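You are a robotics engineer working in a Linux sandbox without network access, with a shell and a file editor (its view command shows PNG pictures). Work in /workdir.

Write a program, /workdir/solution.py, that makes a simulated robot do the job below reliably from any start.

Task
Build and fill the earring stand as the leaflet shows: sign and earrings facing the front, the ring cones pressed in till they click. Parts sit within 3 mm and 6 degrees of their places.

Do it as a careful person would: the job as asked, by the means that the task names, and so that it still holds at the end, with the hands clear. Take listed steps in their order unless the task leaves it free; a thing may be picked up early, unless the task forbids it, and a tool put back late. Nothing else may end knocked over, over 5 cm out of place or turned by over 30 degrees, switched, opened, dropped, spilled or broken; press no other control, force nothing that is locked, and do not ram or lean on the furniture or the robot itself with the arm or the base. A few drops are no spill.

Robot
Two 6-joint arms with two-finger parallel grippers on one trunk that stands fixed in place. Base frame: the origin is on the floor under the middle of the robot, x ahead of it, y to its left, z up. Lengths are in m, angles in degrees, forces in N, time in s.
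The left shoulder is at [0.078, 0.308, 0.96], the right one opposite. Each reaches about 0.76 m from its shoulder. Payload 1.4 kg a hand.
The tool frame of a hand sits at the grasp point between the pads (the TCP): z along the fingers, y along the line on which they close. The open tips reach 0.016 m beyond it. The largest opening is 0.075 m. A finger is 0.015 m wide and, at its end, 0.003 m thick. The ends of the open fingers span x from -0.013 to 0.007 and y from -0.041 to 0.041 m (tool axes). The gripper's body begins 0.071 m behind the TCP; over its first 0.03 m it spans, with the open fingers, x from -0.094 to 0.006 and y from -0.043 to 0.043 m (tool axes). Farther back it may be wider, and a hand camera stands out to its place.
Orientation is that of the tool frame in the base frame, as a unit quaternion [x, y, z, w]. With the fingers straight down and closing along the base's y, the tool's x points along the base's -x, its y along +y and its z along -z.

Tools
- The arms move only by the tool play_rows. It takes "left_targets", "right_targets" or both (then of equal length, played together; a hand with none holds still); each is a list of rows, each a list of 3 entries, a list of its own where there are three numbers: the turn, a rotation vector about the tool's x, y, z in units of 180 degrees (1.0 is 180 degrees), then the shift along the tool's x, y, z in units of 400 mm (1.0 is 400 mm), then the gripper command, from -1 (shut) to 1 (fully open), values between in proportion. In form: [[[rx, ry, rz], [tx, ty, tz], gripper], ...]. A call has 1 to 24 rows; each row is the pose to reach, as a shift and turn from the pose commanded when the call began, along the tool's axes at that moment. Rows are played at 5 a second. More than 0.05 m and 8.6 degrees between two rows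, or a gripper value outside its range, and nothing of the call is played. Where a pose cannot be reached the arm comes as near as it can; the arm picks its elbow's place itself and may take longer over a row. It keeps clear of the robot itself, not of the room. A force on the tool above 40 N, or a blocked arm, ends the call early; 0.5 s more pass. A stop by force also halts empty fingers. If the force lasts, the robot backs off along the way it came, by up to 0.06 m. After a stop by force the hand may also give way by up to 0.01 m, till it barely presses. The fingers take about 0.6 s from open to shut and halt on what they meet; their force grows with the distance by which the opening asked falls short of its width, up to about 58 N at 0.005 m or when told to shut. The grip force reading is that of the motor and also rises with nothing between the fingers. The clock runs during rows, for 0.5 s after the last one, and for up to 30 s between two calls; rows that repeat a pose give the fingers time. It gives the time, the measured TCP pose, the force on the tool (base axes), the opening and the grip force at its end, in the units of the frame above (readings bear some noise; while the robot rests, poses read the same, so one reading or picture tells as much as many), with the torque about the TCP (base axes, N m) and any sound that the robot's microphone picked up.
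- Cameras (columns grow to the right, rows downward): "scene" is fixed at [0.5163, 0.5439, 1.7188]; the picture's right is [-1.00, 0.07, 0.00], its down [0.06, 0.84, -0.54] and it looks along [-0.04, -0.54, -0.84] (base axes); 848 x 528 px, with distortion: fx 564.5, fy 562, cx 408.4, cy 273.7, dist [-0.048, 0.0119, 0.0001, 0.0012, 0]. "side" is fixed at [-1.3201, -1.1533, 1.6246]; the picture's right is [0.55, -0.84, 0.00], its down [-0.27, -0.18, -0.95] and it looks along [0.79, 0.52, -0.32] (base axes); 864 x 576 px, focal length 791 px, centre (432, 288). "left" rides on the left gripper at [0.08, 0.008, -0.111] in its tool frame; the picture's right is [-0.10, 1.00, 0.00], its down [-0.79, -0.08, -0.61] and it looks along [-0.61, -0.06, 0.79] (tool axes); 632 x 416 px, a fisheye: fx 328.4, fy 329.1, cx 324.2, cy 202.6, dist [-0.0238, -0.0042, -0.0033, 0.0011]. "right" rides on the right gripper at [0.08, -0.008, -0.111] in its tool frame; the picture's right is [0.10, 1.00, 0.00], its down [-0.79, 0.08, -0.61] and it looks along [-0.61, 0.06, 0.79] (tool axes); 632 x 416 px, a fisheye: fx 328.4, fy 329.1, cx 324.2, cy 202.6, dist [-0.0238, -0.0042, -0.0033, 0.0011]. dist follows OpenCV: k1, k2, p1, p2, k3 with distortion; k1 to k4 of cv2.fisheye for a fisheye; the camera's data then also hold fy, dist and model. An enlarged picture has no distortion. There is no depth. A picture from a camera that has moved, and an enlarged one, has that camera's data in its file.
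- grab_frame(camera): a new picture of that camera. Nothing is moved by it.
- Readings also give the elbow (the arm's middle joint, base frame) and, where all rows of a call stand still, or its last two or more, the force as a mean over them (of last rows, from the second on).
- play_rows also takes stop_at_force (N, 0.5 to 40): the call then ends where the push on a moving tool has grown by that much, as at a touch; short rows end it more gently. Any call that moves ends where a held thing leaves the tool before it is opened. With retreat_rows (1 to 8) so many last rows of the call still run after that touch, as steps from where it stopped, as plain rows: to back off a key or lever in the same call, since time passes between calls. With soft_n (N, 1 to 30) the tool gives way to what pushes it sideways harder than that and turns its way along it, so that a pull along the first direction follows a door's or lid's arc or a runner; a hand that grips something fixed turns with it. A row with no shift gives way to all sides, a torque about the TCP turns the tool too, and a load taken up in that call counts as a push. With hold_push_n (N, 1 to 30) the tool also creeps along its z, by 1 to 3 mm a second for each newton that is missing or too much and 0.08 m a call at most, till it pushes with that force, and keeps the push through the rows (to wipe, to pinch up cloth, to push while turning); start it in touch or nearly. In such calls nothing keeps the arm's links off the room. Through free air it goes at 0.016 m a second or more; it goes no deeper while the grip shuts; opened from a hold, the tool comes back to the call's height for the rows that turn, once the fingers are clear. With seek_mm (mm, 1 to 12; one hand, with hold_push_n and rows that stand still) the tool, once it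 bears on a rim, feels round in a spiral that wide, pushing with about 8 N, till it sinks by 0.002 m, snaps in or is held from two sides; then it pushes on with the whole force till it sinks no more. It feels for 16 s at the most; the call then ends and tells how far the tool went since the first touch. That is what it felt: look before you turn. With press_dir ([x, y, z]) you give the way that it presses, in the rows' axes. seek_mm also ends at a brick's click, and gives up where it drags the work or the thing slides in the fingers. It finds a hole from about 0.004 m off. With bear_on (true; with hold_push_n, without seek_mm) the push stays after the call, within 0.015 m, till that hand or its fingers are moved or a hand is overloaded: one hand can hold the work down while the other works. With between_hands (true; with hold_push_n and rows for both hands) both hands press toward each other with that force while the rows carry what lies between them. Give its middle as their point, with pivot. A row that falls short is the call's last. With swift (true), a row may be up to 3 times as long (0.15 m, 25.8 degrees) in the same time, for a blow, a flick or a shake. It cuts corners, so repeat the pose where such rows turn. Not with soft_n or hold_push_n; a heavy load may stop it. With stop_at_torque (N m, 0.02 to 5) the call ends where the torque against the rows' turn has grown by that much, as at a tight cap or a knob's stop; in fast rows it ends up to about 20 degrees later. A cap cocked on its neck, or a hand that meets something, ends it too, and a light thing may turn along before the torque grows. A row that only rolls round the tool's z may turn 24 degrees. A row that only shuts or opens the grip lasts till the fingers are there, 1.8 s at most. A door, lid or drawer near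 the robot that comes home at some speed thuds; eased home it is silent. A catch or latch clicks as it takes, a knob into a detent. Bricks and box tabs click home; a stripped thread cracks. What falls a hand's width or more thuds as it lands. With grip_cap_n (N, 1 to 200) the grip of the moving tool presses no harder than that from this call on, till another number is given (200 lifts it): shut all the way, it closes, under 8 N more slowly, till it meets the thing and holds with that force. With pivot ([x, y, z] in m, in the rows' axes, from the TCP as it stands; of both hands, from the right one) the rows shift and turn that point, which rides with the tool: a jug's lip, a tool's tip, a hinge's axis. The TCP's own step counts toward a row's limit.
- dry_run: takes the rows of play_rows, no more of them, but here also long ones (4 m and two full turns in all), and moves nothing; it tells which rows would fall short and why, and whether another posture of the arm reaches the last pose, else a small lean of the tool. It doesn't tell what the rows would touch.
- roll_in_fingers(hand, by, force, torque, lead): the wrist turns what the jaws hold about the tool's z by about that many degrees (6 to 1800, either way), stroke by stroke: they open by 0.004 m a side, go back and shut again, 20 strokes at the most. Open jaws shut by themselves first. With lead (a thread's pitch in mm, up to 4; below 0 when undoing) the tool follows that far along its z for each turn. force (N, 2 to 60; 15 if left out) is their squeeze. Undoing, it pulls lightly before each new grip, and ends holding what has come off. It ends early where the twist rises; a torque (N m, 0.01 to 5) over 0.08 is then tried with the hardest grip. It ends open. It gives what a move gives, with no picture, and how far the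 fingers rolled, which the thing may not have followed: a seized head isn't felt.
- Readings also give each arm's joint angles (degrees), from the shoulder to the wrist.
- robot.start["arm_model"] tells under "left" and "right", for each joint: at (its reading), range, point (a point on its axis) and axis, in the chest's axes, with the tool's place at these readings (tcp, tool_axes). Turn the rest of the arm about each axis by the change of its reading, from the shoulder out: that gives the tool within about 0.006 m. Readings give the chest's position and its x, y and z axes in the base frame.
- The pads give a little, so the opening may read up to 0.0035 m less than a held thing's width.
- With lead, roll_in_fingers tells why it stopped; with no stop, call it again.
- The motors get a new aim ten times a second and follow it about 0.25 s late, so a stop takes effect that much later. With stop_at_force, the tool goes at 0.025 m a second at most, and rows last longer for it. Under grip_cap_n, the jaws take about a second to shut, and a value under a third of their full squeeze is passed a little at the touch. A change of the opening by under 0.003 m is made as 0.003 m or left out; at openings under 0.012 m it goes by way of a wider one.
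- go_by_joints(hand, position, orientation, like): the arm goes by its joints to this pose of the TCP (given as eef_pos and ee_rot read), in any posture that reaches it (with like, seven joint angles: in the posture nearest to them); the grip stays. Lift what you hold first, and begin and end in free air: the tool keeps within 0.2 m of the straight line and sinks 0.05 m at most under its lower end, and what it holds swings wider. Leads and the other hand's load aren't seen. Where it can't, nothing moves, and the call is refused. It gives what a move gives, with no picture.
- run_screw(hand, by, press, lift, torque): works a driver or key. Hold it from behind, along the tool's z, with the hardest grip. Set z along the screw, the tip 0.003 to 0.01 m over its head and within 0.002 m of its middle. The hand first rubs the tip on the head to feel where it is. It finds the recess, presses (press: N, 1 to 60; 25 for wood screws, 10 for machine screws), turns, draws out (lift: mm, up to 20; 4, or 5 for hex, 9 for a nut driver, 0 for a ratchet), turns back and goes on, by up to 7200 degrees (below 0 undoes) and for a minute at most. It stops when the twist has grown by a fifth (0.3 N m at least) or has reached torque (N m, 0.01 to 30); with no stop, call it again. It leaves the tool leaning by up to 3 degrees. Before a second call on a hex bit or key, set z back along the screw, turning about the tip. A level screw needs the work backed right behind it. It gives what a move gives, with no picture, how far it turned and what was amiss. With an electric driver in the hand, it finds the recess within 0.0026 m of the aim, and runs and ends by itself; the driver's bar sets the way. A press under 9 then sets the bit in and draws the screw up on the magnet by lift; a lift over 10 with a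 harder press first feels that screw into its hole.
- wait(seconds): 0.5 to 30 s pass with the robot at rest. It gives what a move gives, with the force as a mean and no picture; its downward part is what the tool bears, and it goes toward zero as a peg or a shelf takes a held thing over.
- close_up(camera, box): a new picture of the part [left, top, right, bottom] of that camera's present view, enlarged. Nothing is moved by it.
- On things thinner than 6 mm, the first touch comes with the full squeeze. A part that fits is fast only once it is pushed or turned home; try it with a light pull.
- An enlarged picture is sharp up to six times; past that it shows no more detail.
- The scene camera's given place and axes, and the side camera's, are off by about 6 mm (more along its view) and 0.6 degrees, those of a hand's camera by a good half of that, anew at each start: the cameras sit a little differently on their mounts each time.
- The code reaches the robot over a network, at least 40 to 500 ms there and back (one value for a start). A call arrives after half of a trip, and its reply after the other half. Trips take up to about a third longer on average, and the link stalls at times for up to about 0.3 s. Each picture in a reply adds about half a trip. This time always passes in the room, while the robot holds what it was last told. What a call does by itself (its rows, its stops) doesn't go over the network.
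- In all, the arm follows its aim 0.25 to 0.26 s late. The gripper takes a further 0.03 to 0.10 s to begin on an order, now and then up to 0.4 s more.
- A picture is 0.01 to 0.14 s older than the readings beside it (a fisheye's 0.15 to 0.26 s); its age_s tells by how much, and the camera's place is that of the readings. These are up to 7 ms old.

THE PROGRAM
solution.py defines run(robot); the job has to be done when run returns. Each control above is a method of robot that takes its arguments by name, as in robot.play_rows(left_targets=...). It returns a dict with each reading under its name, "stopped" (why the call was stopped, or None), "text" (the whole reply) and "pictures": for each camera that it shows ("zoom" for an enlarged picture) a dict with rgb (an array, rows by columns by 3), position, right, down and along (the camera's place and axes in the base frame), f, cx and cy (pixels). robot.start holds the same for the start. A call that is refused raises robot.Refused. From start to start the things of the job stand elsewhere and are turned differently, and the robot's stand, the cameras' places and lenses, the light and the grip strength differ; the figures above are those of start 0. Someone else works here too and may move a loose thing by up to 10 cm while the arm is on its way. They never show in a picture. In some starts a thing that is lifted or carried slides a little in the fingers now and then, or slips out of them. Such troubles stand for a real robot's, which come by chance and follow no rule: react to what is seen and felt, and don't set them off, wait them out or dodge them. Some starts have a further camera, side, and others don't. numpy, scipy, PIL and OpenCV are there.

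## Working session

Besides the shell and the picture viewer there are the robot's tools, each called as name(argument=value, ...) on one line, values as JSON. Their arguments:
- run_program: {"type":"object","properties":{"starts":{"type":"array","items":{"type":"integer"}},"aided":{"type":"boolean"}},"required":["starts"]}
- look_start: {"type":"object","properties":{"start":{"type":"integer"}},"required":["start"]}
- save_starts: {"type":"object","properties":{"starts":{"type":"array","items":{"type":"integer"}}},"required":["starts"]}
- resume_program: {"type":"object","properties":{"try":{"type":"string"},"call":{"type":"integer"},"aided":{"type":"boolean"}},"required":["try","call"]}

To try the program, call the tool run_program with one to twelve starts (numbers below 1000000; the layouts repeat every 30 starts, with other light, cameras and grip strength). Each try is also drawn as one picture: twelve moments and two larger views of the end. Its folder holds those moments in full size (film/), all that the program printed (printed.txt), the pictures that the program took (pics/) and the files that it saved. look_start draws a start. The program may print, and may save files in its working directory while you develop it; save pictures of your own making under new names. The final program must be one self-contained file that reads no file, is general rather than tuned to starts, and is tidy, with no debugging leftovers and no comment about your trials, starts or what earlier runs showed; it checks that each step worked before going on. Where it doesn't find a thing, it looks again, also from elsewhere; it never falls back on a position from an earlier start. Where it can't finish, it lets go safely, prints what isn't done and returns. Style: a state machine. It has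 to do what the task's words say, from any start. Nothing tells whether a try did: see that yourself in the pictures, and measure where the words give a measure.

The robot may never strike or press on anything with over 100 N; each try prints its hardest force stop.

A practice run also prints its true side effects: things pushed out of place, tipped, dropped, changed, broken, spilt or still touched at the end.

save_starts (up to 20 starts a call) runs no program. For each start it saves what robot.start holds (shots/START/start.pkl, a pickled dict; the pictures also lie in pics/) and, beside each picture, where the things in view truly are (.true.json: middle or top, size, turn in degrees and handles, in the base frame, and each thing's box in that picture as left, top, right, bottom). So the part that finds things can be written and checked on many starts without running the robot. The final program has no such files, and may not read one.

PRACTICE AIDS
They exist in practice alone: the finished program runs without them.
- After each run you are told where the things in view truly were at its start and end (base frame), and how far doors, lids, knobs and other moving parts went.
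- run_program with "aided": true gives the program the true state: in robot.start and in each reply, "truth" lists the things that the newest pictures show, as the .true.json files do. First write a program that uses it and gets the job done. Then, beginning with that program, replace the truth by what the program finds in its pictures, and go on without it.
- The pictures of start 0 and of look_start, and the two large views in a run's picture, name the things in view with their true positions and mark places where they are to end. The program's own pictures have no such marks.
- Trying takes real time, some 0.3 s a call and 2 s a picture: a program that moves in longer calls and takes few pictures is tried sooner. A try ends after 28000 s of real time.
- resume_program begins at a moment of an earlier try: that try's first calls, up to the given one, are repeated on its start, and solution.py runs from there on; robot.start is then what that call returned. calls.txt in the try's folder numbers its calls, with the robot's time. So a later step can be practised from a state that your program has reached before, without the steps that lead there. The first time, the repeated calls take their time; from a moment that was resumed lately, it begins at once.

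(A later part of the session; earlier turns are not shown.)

```bash
cd /workdir; ls; wc -l src/*.py dev/*.py; cat dev/core; cat dev/mk.sh; cat src/a_base.py src/b_shapes.py
```

```text
__pycache__
bp.py
dev
mont.py
pics
runs
shots
solution.py
src
start0
summ.py
  136 src/a_base.py
  228 src/b_shapes.py
  146 src/b_shapes_dev.py
  256 src/c_vision.py
  166 src/d_arm.py
   20 src/d_screen.py
   57 src/dev.py
   19 src/devview.py
  167 src/e_bench.py
   30 src/exp_arm.py
  119 src/f_job.py
   13 dev/an6.py
   40 dev/ba.py
   49 dev/cal.py
    9 dev/calls.py
   23 dev/e1.py
   27 dev/e2.py
   26 dev/e3.py
   22 dev/e4.py
   29 dev/e5.py
   24 dev/e6.py
   18 dev/e7.py
   28 dev/e8.py
   35 dev/feas.py
   33 dev/fing.py
   35 dev/kin.py
   22 dev/lay.py
   15 dev/lib.py
    9 dev/show.py
   13 dev/stiff.py
 1814 total
src/a_base.py src/b_shapes.py src/c_vision.py src/d_arm.py src/e_bench.py src/f_job.py
#!/bin/bash
# usage: mk.sh part... ; concatenates into solution.py
cd /workdir; cat "$@" > solution.py; python3 -m py_compile solution.py
import math
from functools import cached_property, lru_cache

import cv2
import numpy as np
from scipy.spatial import ConvexHull
from scipy.spatial.transform import Rotation

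MM = 0.001
DEG = math.pi / 180
EX, EY, EZ = np.eye(3)


def rot(vector):
    return cv2.Rodrigues(np.asarray(vector, float))[0]


def rotvec(matrix):
    sine = np.array([matrix[2, 1] - matrix[1, 2], matrix[0, 2] - matrix[2, 0], matrix[1, 0] - matrix[0, 1]]) / 2
    angle = math.atan2(np.linalg.norm(sine), (np.trace(matrix[:3, :3]) - 1) / 2)
    return sine / np.sinc(angle / math.pi) if angle < 3 else Rotation.from_matrix(matrix[:3, :3]).as_rotvec()


def pose(position=(0, 0, 0), rotation=None):
    result = np.eye(4)
    result[:3, 3] = position
    if rotation is not None:
        result[:3, :3] = rotation
    return result


def inv(frame):
    return pose(-frame[:3, :3].T @ frame[:3, 3], frame[:3, :3].T)


def apply(frame, points):
    return np.asarray(points, float) @ frame[:3, :3].T + frame[:3, 3]


def shifted(frame, shift):
    return pose(frame[:3, 3] + shift, frame[:3, :3])


def blend(a, b, share):
    turn = rotvec(b[:3, :3] @ a[:3, :3].T)
    return pose(a[:3, 3] + share * (b[:3, 3] - a[:3, 3]), rot(share * turn) @ a[:3, :3])


def difference(a, b):
    """The shift and the turn that take pose b to pose a."""
    return np.r_[a[:3, 3] - b[:3, 3], rotvec(a[:3, :3] @ b[:3, :3].T)]


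def gap(a, b):
    """Distance and angle between two poses."""
    return np.linalg.norm(difference(a, b).reshape(2, 3), axis=1)


def hand_turn(yaw=0.0, lean=0.0, tip=0.0):
    """Fingers down, turned about the vertical, leaned about the closing line and tipped sideways (degrees)."""
    return rot(EZ * yaw * DEG) @ rot(EX * tip * DEG) @ rot(-EY * lean * DEG) @ np.diag([-1.0, 1.0, -1.0])


def raised(frame, height):
    return shifted(frame, height * MM * EZ)


def at(x=0.0, y=0.0, z=0.0, rotation=None):
    """A pose from millimetres."""
    return pose(np.array([x, y, z]) * MM, rotation)


def turned(degrees, axis=EZ):
    return rot(axis * degrees * DEG)


class Trouble(Exception):
    """A step did not work out."""


class Chain:
    """Kinematics of one arm, from the robot's own arm model."""

    JOINTS = [0, 1, 3, 4, 5, 6]
    BENT_ELBOW = 28 * DEG

    def __init__(self, model, chest):
        self.zero = np.array(model["at"])[self.JOINTS] * DEG
        self.limits = np.array(model["range"])[self.JOINTS].T * DEG
        self.limits[0, 2] = self.BENT_ELBOW
        self.points = apply(chest, np.array(model["point"])[self.JOINTS])
        axes = np.array(model["axis"])[self.JOINTS] @ chest[:3, :3].T
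        self.axes = axes / np.linalg.norm(axes, axis=1, keepdims=True)
        tool = Rotation.from_matrix(np.array(model["tool_axes"]).T).as_matrix()
        self.tool = chest @ pose(model["tcp"], tool)

    def jacobian(self, angles):
        """The tool's pose, and how each joint shifts and turns it."""
        rotation, origin = np.eye(3), np.zeros(3)
        points, axes = np.empty((6, 3)), np.empty((6, 3))
        for i in range(6):
            points[i], axes[i] = rotation @ self.points[i] + origin, rotation @ self.axes[i]
            rotation = rotation @ rot(self.axes[i] * (angles[i] - self.zero[i]))
            origin = points[i] - rotation @ self.points[i]
        tool = pose(origin, rotation) @ self.tool
        return tool, np.vstack([np.cross(axes, tool[:3, 3] - points).T, axes.T])

    def forward(self, angles):
        return self.jacobian(angles)[0]

    def solve(self, target, seed):
        """Joint angles that bring the tool to a pose or near it; of the joints' ranges only the elbow's is kept."""
        angles = np.array(seed, float)
        for _ in range(25):
            tool, jacobian = self.jacobian(angles)
            error = difference(target, tool)
            if np.abs(error).max() < 1e-5:
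                break
            step = np.linalg.solve(jacobian.T @ jacobian + 2e-5 * np.eye(6), jacobian.T @ error)
            if angles[2] <= self.BENT_ELBOW and step[2] < 0:
                jacobian[:, 2] = 0
                step = np.linalg.solve(jacobian.T @ jacobian + 2e-5 * np.eye(6), jacobian.T @ error)
            angles += step * min(1.0, 0.4 / (np.abs(step).max() + 1e-9))
            angles[2] = max(angles[2], self.BENT_ELBOW)
        return (angles + math.pi) % (2 * math.pi) - math.pi

    def posture(self, target):
        """The joint angles for a pose, with the elbow up."""
        bearing = math.atan2(*(target[:3, 3] - self.points[0])[1::-1])
        seed = np.array([bearing, 15 * DEG, 110 * DEG, 35 * DEG, 90 * DEG, 0])
        seed[5] = rotvec(inv(self.forward(seed)) @ target)[2]
        return self.solve(target, seed)

    def margin(self, angles):
        """How far the nearest joint is from its end; an elbow that is nearly straight counts as nearer."""
        return np.minimum((angles - self.limits[0]) / [1, 1, 4.5, 1, 1, 1], self.limits[1] - angles).min()


# ---------------------------------------------------------------- the kit's shapes (mm)


class Shape:
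    """Straight edges to look for, and boxes that hide what lies behind them. Built in mm."""

    hides_itself = True

    def __init__(self):
        self.edges, self.dark, self.boxes = np.zeros((0, 2, 3)), np.zeros((0, 3)), []

    def outline(self, eye):
        return self.edges, self.dark

    def lines(self, starts, ends, dark=0.0):
        self.edges = np.concatenate([self.edges, np.stack([starts, ends], 1) * MM])
        self.dark = np.concatenate([self.dark, np.broadcast_to(dark, (len(starts), 3))])
        return self

    def solid(self, low, high):
        self.boxes.append(((np.array(low) + 0.04) * MM, (np.array(high) - 0.04) * MM))
        return self

    def chain(self, corners):
        corners = np.array(corners, float)
        return self.lines(corners[:-1], corners[1:])

    def prism(self, corners, depth):
        corners = np.array(corners, float)
        following = np.roll(corners, -1, 0)
        return self.lines(corners, following).lines(corners + depth, following + depth).lines(corners, corners + depth)

    def block(self, x0, x1, y0, y1, z0, z1):
        self.prism([(x0, y0, z0), (x1, y0, z0), (x1, y1, z0), (x0, y1, z0)], (z1 - z0) * EZ)
        return self.solid((x0, y0, z0), (x1, y1, z1))

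    def opening(self, corners):
        """The rim of a dark slot or hole."""
        corners = np.array(corners, float)
        following = np.roll(corners, -1, 0)
        return self.lines(corners, following, corners.mean(0) - (corners + following) / 2)

    def slot(self, x, y, z, half_x, half_y):
        return self.opening([(x + i * half_x, y + j * half_y, z) for i, j in ((-1, -1), (1, -1), (1, 1), (-1, 1))])

    def board(self, along, half, tops, bottoms):
        """A board cut in steps. tops and bottoms alternate places along it with the heights between them."""
        across = np.abs(np.cross(along, EZ)) * half
        sides = [[(side[i + j], side[i + 1]) for i in range(0, len(side) - 1, 2) for j in (0, 2)]
                 for side in (tops, bottoms)]
        self.prism([s * along + z * EZ - across for s, z in sides[0] + sides[1][::-1]], 2 * across)
        cuts = sorted(set(tops[::2] + bottoms[::2]))
        for start, end in zip(cuts, cuts[1:]):
            top, bottom = (side[2 * np.searchsorted(side[::2], (start + end) / 2) - 1] for side in (tops, bottoms))
            self.solid(start * along - across + bottom * EZ, end * along + across + top * EZ)
        return self

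    @cached_property
    def bounds(self):
        boxes = np.array(self.boxes)
        return boxes[:, 0].min(0), boxes[:, 1].max(0)

    @cached_property
    def points(self):
        return np.concatenate([box_points(low, high, 7 * MM) for low, high in self.boxes])

    def distance(self, points, limit):
        """How near the points come to the shape, up to a limit; below zero inside it."""
        low, high = self.bounds
        points = points[((points > low - limit) & (points < high + limit)).all(1)]
        if not len(points):
            return limit
        boxes = np.array(self.boxes)
        outside = np.maximum(boxes[:, 0] - points[:, None], points[:, None] - boxes[:, 1])
        return min(limit, (np.linalg.norm(np.maximum(outside, 0), axis=2) + np.minimum(outside.max(2), 0)).min())


def box_points(low, high, pitch):
    """Points all over a box's surface."""
    axes = [np.linspace(a, b, max(2, math.ceil((b - a) / pitch) + 1)) for a, b in zip(low, high)]
    grid = np.stack(np.meshgrid(*axes), -1).reshape(-1, 3)
    return grid[(np.isclose(grid, low) | np.isclose(grid, high)).any(1)]


def circle(x, y, z, radius, count=16):
    angles = np.arange(count) * 2 * math.pi / count
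    radius = radius * (1 + (math.pi / count) ** 2 / 3)
    return np.column_stack([x + radius * np.cos(angles), y + radius * np.sin(angles), np.full(count, z)])


class Turned(Shape):
    """A turned part, given by (height, radius) pairs; its outline depends on the eye's place."""

    hides_itself = False

    def __init__(self, profile):
        super().__init__()
        self.profile = np.array(profile, float)
        heights = np.linspace(0, self.profile[-1, 0], 6)
        for low, high in zip(heights, heights[1:]):
            radius = 0.9 * np.interp(low, *self.profile.T)
            self.solid((-radius, -radius, low), (radius, radius, high))

    def outline(self, eye):
        eye = eye / MM
        bearing, distance = math.atan2(eye[1], eye[0]), math.hypot(eye[0], eye[1])
        edges = []
        for (z0, r0), (z1, r1) in zip(self.profile, self.profile[1:]):
            cosine = (r0 + (r1 - r0) * (eye[2] - z0) / (z1 - z0)) / distance
            width = math.acos(np.clip(cosine, -1, 1))
            if abs(cosine) < 1:
                for angle in (bearing - width, bearing + width):
                    edges.append([(r * math.cos(angle), r * math.sin(angle), z) for z, r in ((z0, r0), (z1, r1))])
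        z, radius = self.profile[0]
        arc = [(radius * math.cos(a), radius * math.sin(a), z) for a in bearing + np.linspace(-1.4, 1.4, 11)]
        edges += zip(arc, arc[1:])
        return np.array(edges) * MM, np.zeros((len(edges), 3))


CHEEK_X, CHEEK_Y, TAB_DEPTH = -50, 98, 14
STEPS = [(17, 22), (55, 50), (93, 78)]
STEP_NOTCH, RAIL_NOTCH, RAIL_HEIGHT, RAIL_HALF = 6, 5, 22, 112.8
FORK, FORK_DEPTH, SIGN_NOTCH = (126, 165), 18, 12
CARD_PITCH, CARD_DEPTH = 62, 12
HOLE_X, HOLE_Y, PEG = -72, 85, 11
BASE_HEIGHT, HOLDER_HEIGHT, TRAY_HEIGHT = 19, 15, 12
STRIPS_X, STRIPS_Y = (-52.2, 2.8, 57.8), (-339, -267, -195)


def notched(half, width, depth):
    """The lower side of a board that is notched where it crosses the two cheeks."""
    return [-half, 0, -CHEEK_Y - width, depth, -CHEEK_Y + width, 0, CHEEK_Y - width, depth, CHEEK_Y + width, 0, half]


def base_shape():
    shape = Shape().block(-95, 95, -125, 125, -BASE_HEIGHT, 0)
    for side in (-1, 1):
        shape.slot(15, side * CHEEK_Y, 0, 40.3, 3.3).opening(circle(HOLE_X, side * HOLE_Y, 0, 5.4))
    return shape


def cheek_shape():
    tops = [0]
    for (middle, height), end in zip(STEPS, (36, 74, 108)):
        tops += [height, middle - 8.5, height - STEP_NOTCH, middle + 8.5, height, end]
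    tops += [FORK[1], FORK[0] - 3, FORK[1] - FORK_DEPTH, FORK[0] + 3, FORK[1], 140]
    return Shape().board(EX, 2.9, tops, [0, 0, 25, -TAB_DEPTH, 105, 0, 140])


def rail_shape():
    shape = Shape().board(EY, 7.95, [-RAIL_HALF, RAIL_HEIGHT, RAIL_HALF], notched(RAIL_HALF, 3.7, RAIL_NOTCH))
    for place in (-1, 0, 1):
        shape.slot(0, place * CARD_PITCH, RAIL_HEIGHT, 1.3, 22.6)
    return shape


def card_shape():
    shape = Shape().solid((-1, -22, 0), (1, 22, 56)).chain([(-1, -19, 56), (-1, 19, 56)])
    return shape.chain([(-1, y, z) for y, z in ((-22, 53), (-22, 2.5), (-19.5, 0), (19.5, 0), (22, 2.5), (22, 53))])


def tray_shape():
    """The tray with what is fixed to it: strips for the cards and the sign, a holder for cheeks and cones."""
    shape = Shape().solid((-207, -400, -TRAY_HEIGHT), (122, 400, -2))
    for inset in (0, 5):
        x0, x1, y = -207 + inset, 122 - inset, 400 - inset
        shape.chain([(x0, -y, -1.7), (x1, -y, -1.7), (x1, y, -1.7), (x0, y, -1.7), (x0, -y, -1.7)])
    for x in STRIPS_X:
        shape.block(x - 8.1, x + 8.1, -369, -165, 0, HOLDER_HEIGHT)
        for y in STRIPS_Y:
            shape.slot(x, y, HOLDER_HEIGHT, 1.4, 23.1)
    return shape.block(-62.2, 73, 170, 325, 0, HOLDER_HEIGHT).block(-92, 88, 345, 365.3, 0, 13)


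BASE, CHEEK, RAIL, CARD, TRAY = base_shape(), cheek_shape(), rail_shape(), card_shape(), tray_shape()
SIGN = Shape().board(EY, 2.4, [-115, 41.8, 115], notched(115, 3.5, SIGN_NOTCH))
CONE = Turned([(0, 13), (14.4, 13), (50, 3.1)])
TABLE = Shape().solid((-235, -900, -200), (600, 900, -TRAY_HEIGHT)).solid((170, -400, 0), (400, 400, 250))


# ---------------------------------------------------------------- the hand's shape (mm, tool axes)

FINGER_BACK = np.array([(16, -4.5), (-17, -34), (-39, -61), (-47, -95), (-60, -96)])
FINGER_THICKNESS = np.array([(16, 1.6), (10, 3.1), (-13, 7.1), (-50, 23), (-60, 24)])
FINGER_FRONT = 6.5
PALM = [((-97, -44, -86), (7, 44, -58)), ((-74, -29, -185), (-16, 29, -86)), ((66, -24, -134), (98, 24, -102)),
        ((-16, -14, -150), (80, 14, -120))]
PALM_POINTS = np.concatenate([box_points(low, high, 11) for low, high in PALM]) * MM


@lru_cache(maxsize=None)
def finger_points(opening):
    points = []
    for z in np.r_[np.linspace(16, -16, 9), np.linspace(-23, -58, 6)]:
        back, thickness = (np.interp(-z, -table[:, 0], table[:, 1]) for table in (FINGER_BACK, FINGER_THICKNESS))
        for x in np.linspace(FINGER_FRONT, back, min(10, 2 + int((FINGER_FRONT - back) / 5))):
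            points += [(x, opening / 2, z), (x, opening / 2 + thickness, z)]
    return np.concatenate([points, np.array(points) * [1, -1, 1]]) * MM


def finger_outlines(opening):
    """The edges of the fingers that the hand's own camera sees against the background."""
    shape = Shape()
    for side in (1, -1):
        for edge in ([(6.5, 1.8, 15), (6.5, 3.1, 10), (6.5, 7.1, -13), (6.5, 20.6, -45)],
                     [(-5.4, 0.2, 15), (-16.1, 0.15, 3), (-34, 1.3, -17), (-45, 2.5, -26)]):
            shape.chain((np.array(edge) + EY * opening / 2) * [1, side, 1])
    return shape


def hand_screen(tool_in_camera, opening):
    """A test for points (in the camera's frame) that lie behind the camera's own gripper."""
    fingers = finger_points(round(opening))
    rack = box_points((-97, -50, -86), (8, 50, -56), 200) * MM
    outlines = []
    for side in (1, -1):
        finger = fingers[side * fingers[:, 1] >= 0]
        outlines += [finger[finger[:, 2] > -17 * MM], finger[finger[:, 2] < -11 * MM]]
    outlines = [apply(tool_in_camera, points) for points in outlines + [rack]]
    outlines = [ConvexHull(seen[:, :2] / np.maximum(seen[:, 2:], 0.01)).equations for seen in outlines]

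    def screen(points):
        flat = points[:, :2] / np.maximum(points[:, 2:], 1e-3)
        return np.any([(flat @ sides[:, :2].T + sides[:, 2]).max(1) < 0.012 for sides in outlines], 0)

    return screen
```

```bash
cd /workdir; cat src/c_vision.py src/d_arm.py
```

```text
# ---------------------------------------------------------------- vision


class View:
    """One picture with its lens."""

    def __init__(self, picture):
        axes = np.array([picture["right"], picture["down"], picture["along"]]).T
        self.frame = pose(picture["position"], Rotation.from_matrix(axes).as_matrix())
        self.focal = np.array([picture["f"], picture.get("fy", picture["f"])])
        self.centre = np.array([picture["cx"], picture["cy"]]) - 0.5
        self.model = picture.get("model")
        self.dist = picture.get("dist")
        self.rgb = np.asarray(picture["rgb"], np.float32)
        self.size = np.array(self.rgb.shape[1::-1])
        self.tone = cv2.GaussianBlur(self.rgb, (0, 0), 0.7) + 20

    def project(self, points):
        """Pixels of points given in the camera's frame."""
        flat = points[..., :2] / np.maximum(points[..., 2:], 1e-3)
        r2 = (flat ** 2).sum(-1, keepdims=True)
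        if self.model == "fisheye":
            r = np.sqrt(r2) + 1e-9
            angle = np.arctan(r)
            flat = flat * angle * np.polyval(np.r_[self.dist[::-1], 1], angle ** 2) / r
        elif self.model == "radial":
            k1, k2, p1, p2, k3 = self.dist
            r2 = np.minimum(r2, 1.5)
            x, y = flat[..., :1], flat[..., 1:]
            skew = np.concatenate([2 * p1 * x * y + p2 * (r2 + 2 * x * x), p1 * (r2 + 2 * y * y) + 2 * p2 * x * y], -1)
            flat = flat * (1 + r2 * (k1 + r2 * (k2 + r2 * k3))) + skew
        return flat * self.focal + self.centre

    def shows(self, points, border=3):
        pixels = self.project(points)
        inside = ((pixels > border) & (pixels < self.size - 1 - border)).all(-1)
        return inside & (points[..., 2] > 0.5 * np.linalg.norm(points, axis=-1))

    def sample(self, image, pixels):
        flat = pixels.reshape(len(pixels), -1, 2).astype(np.float32)
        values = cv2.remap(image, flat, None, cv2.INTER_LINEAR, borderMode=cv2.BORDER_REPLICATE)
        return values.reshape(pixels.shape[:-1] + image.shape[2:])


def spread(shift=(0, 0, 0), turn=(0, 0, 0), about=(0, 0, 0)):
    """How far a pose may be off, in mm and degrees: one column for each free motion."""
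    matrix = np.diag(np.r_[np.array(shift) * MM, np.array(turn) * DEG])
    matrix[:3, 3:] = np.cross(about, matrix[3:, 3:].T).T
    return matrix[:, np.abs(matrix).sum(0) > 0]


def carried(motions, frame):
    """The same motions, given in the axes of a frame that rides along."""
    shifts = motions[:3] + np.cross(motions[3:].T, frame[:3, 3]).T
    return np.vstack([frame[:3, :3].T @ shifts, frame[:3, :3].T @ motions[3:]])


class Body:
    """A shape with a pose in its parent's frame (the robot's without one) and the doubt about that pose."""

    def __init__(self, shape, local, parent=None, doubt=None):
        self.shape, self.local, self.parent = shape, local, parent
        self.doubt = spread() if doubt is None else doubt

    @property
    def frame(self):
        return self.local if self.parent is None else self.parent.frame @ self.local

    def lineage(self):
        return [self] + ([] if self.parent is None else self.parent.lineage())


def nudged(frame, motion):
    return frame @ pose(motion[:3], rot(motion[3:]))


def hidden(points, eye, body):
    """Which points the body hides from the eye."""
    to_body = inv(body.frame)
    starts = apply(to_body, points)
    rays = apply(to_body, eye) - starts
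    scale = 1 / np.where(np.abs(rays) < 1e-9, 1e-9, rays)
    result = np.zeros(len(points), bool)
    for low, high in body.shape.boxes:
        a, b = (low - starts) * scale, (high - starts) * scale
        result |= np.maximum(np.minimum(a, b).max(1), 0) < np.minimum(np.maximum(a, b).min(1), 1)
    return result


class Marks:
    """Points on the model edges that a view shows, each with the picture's edges found beside it."""

    CANDIDATES = 5

    def __init__(self, view, camera, bodies, screen, pitch):
        self.view, self.camera = view, camera
        eye, to_camera = camera.frame[:3, 3], inv(camera.frame)
        ends, owners, dark = [], [], []
        for index, body in enumerate(bodies):
            edges, sides = body.shape.outline(apply(inv(body.frame), eye))
            ends.append(apply(body.frame, edges))
            dark.append(sides @ body.frame[:3, :3].T)
            owners.append(np.full(len(edges), index))
        ends, owners, dark = np.concatenate(ends), np.concatenate(owners), np.concatenate(dark)
        rays = ends - eye
        rays /= np.linalg.norm(rays, axis=2, keepdims=True)
        lengths = np.linalg.norm(rays[:, 0] - rays[:, 1], axis=1) * view.focal[0]
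        counts = np.where(lengths > 4, np.maximum(1, lengths // pitch), 0).astype(int)
        edge = np.repeat(np.arange(len(ends)), counts)
        share = (np.arange(len(edge)) - np.repeat(np.cumsum(counts) - counts, counts) + 0.5) / counts[edge]
        points = ends[edge, 0] + share[:, None] * (ends[edge, 1] - ends[edge, 0])
        seen = apply(to_camera, points)
        keep = view.shows(seen) & ~screen(seen)
        edge, share, points = edge[keep], share[keep], points[keep]
        keep = np.ones(len(edge), bool)
        for index, body in enumerate(bodies):
            tested = keep & ((owners[edge] != index) | body.shape.hides_itself)
            keep[tested] = ~hidden(points[tested], eye, body)
        self.edge, self.share, self.points = edge[keep], share[keep], points[keep]
        self.owner = owners[self.edge]
        along = (ends[self.edge, 1] - ends[self.edge, 0]) @ to_camera[:3, :3].T
        seen = apply(to_camera, self.points)
        self.pixels = view.project(seen)
        slope = np.stack([view.project(seen + 1e-5 * axis) - self.pixels for axis in np.eye(3)], -1) / 1e-5
        self.tangent = np.einsum("nij,nj->ni", slope, along)
        self.tangent /= np.linalg.norm(self.tangent, axis=1, keepdims=True) + 1e-12
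        self.normal = self.tangent[:, ::-1] * [1, -1]
        self.gain = np.einsum("ni,nij->nj", self.normal, slope) @ to_camera[:3, :3]
        self.polarity = np.sign(np.einsum("ni,ni->n", self.gain, dark[self.edge]))
        crowd = np.bincount(self.edge, minlength=1)[self.edge]
        self.noise = np.sqrt(0.5 ** 2 + crowd * (0.12 ** 2 + (0.06 * MM) ** 2 * (self.gain ** 2).sum(1)))

    def slopes(self, node, bodies):
        """How the marks move across their edges with each free motion of one node."""
        moved = np.array([node in body.lineage() for body in bodies], float) - (node in self.camera.lineage())
        frame = node.frame
        gain = self.gain @ frame[:3, :3]
        arms = apply(inv(frame), self.points)
        return moved[self.owner, None] * (np.hstack([gain, np.cross(arms, gain)]) @ node.doubt)

    def search(self, reach):
        """Offsets and strengths of the sharpest colour steps within reach of each mark."""
        radius = int(reach.max()) + 4
        steps = np.arange(-radius, radius + 1)
        grid = (self.pixels[:, None, None] + steps[None, :, None, None] * self.normal[:, None, None]
                + np.linspace(-2.4, 2.4, 5)[None, None, :, None] * self.tangent[:, None, None])
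        profile = self.view.sample(self.view.tone, grid).mean(2)
        change = np.gradient(profile, axis=1)
        light = change.mean(2)
        strength = np.sqrt(light ** 2 + 1.5 * ((change - light[..., None]) ** 2).mean(2))
        strength *= np.where(light * self.polarity[:, None] > 0, 0.15, 1.0)
        left, middle, right = strength[:, 2:-4], strength[:, 3:-3], strength[:, 4:-2]
        sharp = (middle - 0.8 * np.minimum(strength[:, :-6], strength[:, 6:])) / profile[:, 3:-3].mean(2) - 0.003
        offsets = steps[3:-3] + 0.5 * (left - right) / np.minimum(left - 2 * middle + right, -1e-9)
        peak = (middle > left) & (middle >= right) & (sharp > 0) & (np.abs(steps[3:-3]) <= reach[:, None])
        value = np.where(peak, sharp / (np.abs(sharp) + 0.02), 0)
        best = np.argsort(-value * np.exp(-0.5 * (steps[3:-3] / reach[:, None]) ** 2), axis=1)[:, :self.CANDIDATES]
        return np.take_along_axis(np.where(peak, offsets, 0), best, 1), np.take_along_axis(value, best, 1)


class Fit:
    """Moves the camera and the bodies, within the doubt about each, till the model edges lie on the pictures'."""

    def __init__(self, views, camera, bodies, screen=None, rounds=3, starts=1500):
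        self.views, self.camera, self.bodies = views, camera, bodies
        self.screen = screen or (lambda points: np.zeros(len(points), bool))
        nodes = camera.lineage() + [node for body in bodies for node in body.lineage()]
        self.nodes = [node for node in dict.fromkeys(nodes) if node.doubt.shape[1]]
        self.columns = np.cumsum([0] + [node.doubt.shape[1] for node in self.nodes])
        self.before = [node.local for node in self.nodes]
        self.state = np.zeros(self.columns[-1])
        self.covariance = np.eye(len(self.state))
        self.random = np.random.default_rng(0)
        self.support = np.zeros(len(bodies))
        self.count = np.zeros(len(bodies), int)
        for index in range(rounds):
            if not self.improve(0.3 ** index, starts if index == 0 else starts // 8, index == rounds - 1):
                break

    def improve(self, share, starts, last):
        self.marks = [Marks(view, self.camera, self.bodies, self.screen, 8 if last else 14) for view in self.views]
        self.marks = [marks for marks in self.marks if len(marks.edge)]
        if not self.marks:
            return False
        slopes = [np.hstack([marks.slopes(node, self.bodies) for node in self.nodes]) for marks in self.marks]
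        reach = [np.clip(3 * share * np.linalg.norm(slope, axis=1), 5, 90) for slope in slopes]
        found = [marks.search(limit) for marks, limit in zip(self.marks, reach)]
        self.offsets, self.values = (np.concatenate(part).astype(np.float32) for part in zip(*found))
        self.slope, reach = np.concatenate(slopes), np.concatenate(reach)
        self.noise = np.concatenate([marks.noise for marks in self.marks])
        step = self.best_step(share, starts, reach)
        self.place(self.state + step)
        owner = np.concatenate([marks.owner for marks in self.marks])
        self.weight, self.target = self.match(step[None], 1.2)
        self.miss = self.target[0] - self.slope @ step
        self.count = np.bincount(owner, minlength=len(self.bodies))
        self.support = np.bincount(owner, self.weight[0], len(self.bodies)) / np.maximum(self.count, 1)
        weighted = self.slope * (self.weight[0] / self.noise ** 2)[:, None]
        self.covariance = np.linalg.inv(self.slope.T @ weighted + np.eye(len(step)))
        return True

    def match(self, steps, width, rows=slice(None)):
        """For each trial step: every mark's best picture edge, as a weight and an offset."""
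        offsets = self.offsets[rows]
        miss = (offsets - (steps @ self.slope[rows].T).astype(np.float32)[..., None]) / np.reshape(width, (-1, 1))
        weights = self.values[rows] * np.exp(-0.5 * miss ** 2)
        best = weights.argmax(2)
        return weights.max(2), offsets[np.arange(len(offsets)), best]

    def merit(self, steps, width, rows=slice(None)):
        worth = self.noise[rows] ** -0.5
        agreement = self.match(steps, width, rows)[0] @ worth * (self.noise ** -0.5).sum() / worth.sum()
        return agreement - 0.5 * ((self.state + steps) ** 2).sum(1)

    def best_step(self, share, starts, reach):
        """Tries many poses, lets the most promising ones settle on the edges, and keeps the best."""
        rows = self.random.permutation(len(reach))[:350]
        steps = share * self.random.standard_normal((starts, len(self.state)))
        steps[0] = 0
        ranks = np.argsort(-self.merit(steps, np.maximum(reach[rows] / 12, 1.5), rows))
        steps = steps[np.r_[0, ranks[:max(4, starts // 60)]]]
        for scale in (8, 8, 12, 12, 18, 25, 35, 50, 100, 100):
            steps = self.settle(steps, np.maximum(reach / scale, 1.3))
        steps = steps[[self.merit(steps, 1.3).argmax()]]
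        for _ in range(4):
            steps = self.settle(steps, 1.0)
        return steps[0]

    def settle(self, steps, width):
        weights, targets = self.match(steps, width)
        weights = weights / (self.noise ** 2 + (np.asarray(width) - 1.0) ** 2)
        weighted = weights[:, None, :] * self.slope.T
        matrices = weighted @ self.slope + np.eye(len(self.state))
        return np.linalg.solve(matrices, weighted @ targets[..., None] - self.state[:, None])[..., 0]

    def place(self, state):
        self.state = state
        for node, before, first in zip(self.nodes, self.before, self.columns):
            node.local = nudged(before, node.doubt @ state[first:first + node.doubt.shape[1]])

    def undo(self):
        self.place(np.zeros_like(self.state))

    def doubt_about(self, node):
        """The covariance that is left about a node's pose."""
        first = self.columns[self.nodes.index(node)]
        block = slice(first, first + node.doubt.shape[1])
        return node.doubt @ self.covariance[block, block] @ node.doubt.T

    def agreement(self, *bodies):
        """How well the pictures bear out these bodies' edges (0 to 1), and how many marks that rests on."""
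        chosen = [i for i, body in enumerate(self.bodies) if not bodies or body in bodies]
        count = self.count[chosen].sum()
        return (self.support[chosen] @ self.count[chosen]) / max(count, 1), count


# ---------------------------------------------------------------- arms


class Arm:
    """Moves one hand to true poses, and learns from its camera how far the joints' readings are off."""

    SWING = np.array([1.6, 0, 0, 0, 1.6, 1.6]) * DEG
    STIFFNESS = np.array([80, 80, 80, 10, 10, 10])
    BACKLASH = np.array([0.25, 0.08, 0.08, 0.1, 0.15, 0.15]) * DEG

    def __init__(self, robot, side):
        start = robot.start
        self.robot, self.side = robot, side
        self.chain = Chain(start["arm_model"][side], pose(start["chest position"], np.array(start["chest axes"]).T))
        self.camera = Body(None, np.eye(4))
        self.sights = np.zeros((0, 12))
        self.kernel_inverse = np.zeros((0, 0))
        self.mount = self.built_mount = inv(self.reading_in(start)) @ View(start["pictures"][side]).frame
        self.read(start)
        self.command, self.slack = self.angles, np.zeros(6)
        self.opening = 75.0
        self.load = None

    @property
    def tool(self):
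        return self.camera.local @ inv(self.mount)

    def reading_in(self, reply):
        return pose(reply[self.side + "_eef_pos"], Rotation.from_quat(reply[self.side + "_ee_rot"]).as_matrix())

    def read(self, reply):
        seed = np.array(reply[self.side + "_joint angles"])[Chain.JOINTS] * DEG
        self.width = reply[self.side + "_grip_width"] / MM
        self.take_reading(self.reading_in(reply), seed)

    def take_reading(self, reading, seed):
        self.angles = self.chain.solve(reading, seed)
        self.camera.local = self.chain.forward(self.angles + self.offset(self.angles)) @ self.mount

    @staticmethod
    def kernel(a, b):
        """How alike the joints' errors are in two postures."""
        squares = (((a[:, None] - b) / DEG * [1, 1, 0.7, 0.6, 0.6, 0.3]) ** 2).sum(2)
        return (1.8 ** 2 + 0.6 ** 2 * np.exp(-squares / (2 * 25 ** 2)) + 0.15 ** 2 * np.exp(-squares / 32)) * DEG ** 2

    def offset(self, angles):
        return (self.kernel(angles[None], self.sights[:, :6]) @ self.kernel_inverse @ self.sights[:, 6:])[0]

    def camera_doubt(self):
        here, likeness = self.angles[None], self.kernel(self.angles[None], self.sights[:, :6])
        variance = (self.kernel(here, here) - likeness @ self.kernel_inverse @ likeness.T)[0, 0]
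        tool, jacobian = self.chain.jacobian(self.angles)
        motions = carried(np.kron(np.eye(2), tool[:3, :3].T) @ jacobian, self.mount)
        return motions * np.sqrt(variance + self.BACKLASH ** 2)

    def learn(self):
        """Takes the camera's fitted place as a measure of the joints' errors in this posture."""
        sight = np.r_[self.angles, self.chain.solve(self.tool, self.angles) - self.angles]
        distinct = np.abs(self.sights[:, :6] - self.angles).max(1) > 1.5 * DEG
        self.sights = np.vstack([self.sights[distinct][-80:], sight])
        postures = self.sights[:, :6]
        self.kernel_inverse = np.linalg.inv(self.kernel(postures, postures) + (0.1 * DEG) ** 2 * np.eye(len(postures)))

    def pictures(self, focus=None, size=240):
        """The hand camera's picture, and an enlarged part of it around a point."""
        wide = View(self.robot.grab_frame(camera=self.side)["pictures"][self.side])
        self.take_reading(wide.frame @ inv(self.built_mount), self.angles)
        if focus is None:
            return [wide]
        corner = np.clip(wide.project(apply(inv(self.camera.frame), focus)) - size / 2, 0, wide.size - 1 - size)
        box = [int(value) for value in np.r_[corner, corner + size]]
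        return [wide, View(self.robot.close_up(camera=self.side, box=box)["pictures"]["zoom"])]

    def find_mount(self, views):
        """Finds where the camera truly sits, from the open fingers in its pictures."""
        camera = Body(None, self.built_mount, doubt=spread((3, 3, 3.5), (0.3, 0.3, 0.3)))
        fit = Fit(views, camera, [Body(finger_outlines(self.width), np.eye(4))], starts=800)
        if fit.agreement()[0] > 0.4:
            self.camera.local = self.tool @ camera.local
            self.mount = camera.local

    def posture(self, tool):
        """The joint readings at which the tool would truly be at this pose, and their margin in degrees."""
        angles = self.chain.posture(tool)
        if gap(self.chain.forward(angles), tool)[0] > MM:
            return angles, -90.0
        angles = angles - self.offset(angles)
        return angles, self.chain.margin(angles) / DEG

    def drive(self, tool):
        """The joint command for a true pose near the present one."""
        angles = self.chain.solve(tool, self.angles)
        if gap(self.chain.forward(angles), tool)[0] > 10 * MM:
            raise Trouble(f"a pose is out of the {self.side} arm's reach")
        return angles - self.offset(angles) + self.slack

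    def play(self, commands, opening=None, **options):
        """Plays joint commands, one to a row."""
        self.opening = self.opening if opening is None else float(np.clip(opening, 0, 75))
        low, high = self.chain.limits + np.array([[1.0], [-1.0]]) * DEG
        path = [self.command]
        for command in np.clip(commands, low, high):
            steps = gap(self.chain.forward(path[-1]), self.chain.forward(command)) / (45 * MM, 7.5 * DEG)
            path += list(np.linspace(path[-1], command, int(steps.max()) + 2)[1:])
        for first in range(1, len(path), 24):
            from_start = inv(self.chain.forward(self.command))
            moves = [from_start @ self.chain.forward(command) for command in path[first:first + 24]]
            rows = [[(rotvec(m) / math.pi).tolist(), (m[:3, 3] / 0.4).tolist(), self.opening / 37.5 - 1] for m in moves]
            reply = self.robot.play_rows(**{self.side + "_targets": rows}, **options)
            self.read(reply)
            self.command = path[first + len(rows) - 1]
            if reply["stopped"]:
                self.command = self.angles
                raise Trouble(f"the {self.side} arm was stopped: {reply['stopped']}")

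    def set_grip(self, opening, force=200):
        self.play([self.command] * 4, opening, grip_cap_n=force)

    def slide(self, tool, step=4.0):
        """A straight move, in steps of so many millimetres."""
        start = self.tool
        distance, angle = gap(start, tool)
        count = int(max(distance / MM, 2 * angle / DEG) / step) + 2
        self.play([self.drive(blend(start, tool, share)) for share in np.linspace(0, 1, count)[1:]])

    def land(self, tool, height=12.0, beyond=0.0):
        """Comes down onto a pose; each joint arrives from the same side every time, so that it repeats well."""
        above = self.drive(raised(tool, height))
        swing = [above + share * self.SWING for share in (0, 0, 0.6, 1, 1, 1, 0.8, 0.65, 0.5, 0.35, 0.2, 0.1, 0)]
        self.play(swing + [self.drive(raised(tool, z)) for z in np.linspace(height, -beyond, 12)[1:]])

    def correct(self, aimed, gain=1.0, touching=None, limit=3 * DEG):
        """Allows for how far the tool has ended from the aimed pose; only for the level part of it at a touch."""
        error = difference(self.tool, aimed)
        if touching is not None:
            lever = touching - self.tool[:3, 3]
            turn = error[3:] * EZ
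            error = np.r_[(error[:3] + np.cross(error[3:], lever)) * [1, 1, 0] - np.cross(turn, lever), turn]
        self.slack = np.clip(self.slack - gain * np.linalg.solve(self.chain.jacobian(self.angles)[1], error), -limit, limit)

    def push(self, point, forces, rotation):
        """Pushes with a point of the load, a force (N) to a row, while the load is brought to a rotation."""
        grip, start = self.grip_pose(), self.load.frame @ pose(point)
        end = pose(start[:3, 3], rotation)
        commands = []
        for index, force in enumerate(forces):
            contact = blend(start, end, min(1.0, (index + 1) / 5))
            command = self.drive(contact @ pose(-point) @ grip)
            tool, jacobian = self.chain.jacobian(command)
            twist = np.cross(tool[:3, :3] @ apply(inv(grip), point), force)
            commands.append(command + jacobian.T @ np.r_[force, twist] / self.STIFFNESS)
        self.play(commands)

    def relax(self):
        """Stops pressing on whatever the hand or its load touches."""
        self.play([self.angles + self.slack] * 2)

    def hold(self, part, grip):
        self.load = part
        part.parent, part.local = self.camera, inv(grip @ self.mount)

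    def grip_pose(self):
        """The tool's pose in the frame of the part that it holds."""
        return inv(self.mount @ self.load.local)
```

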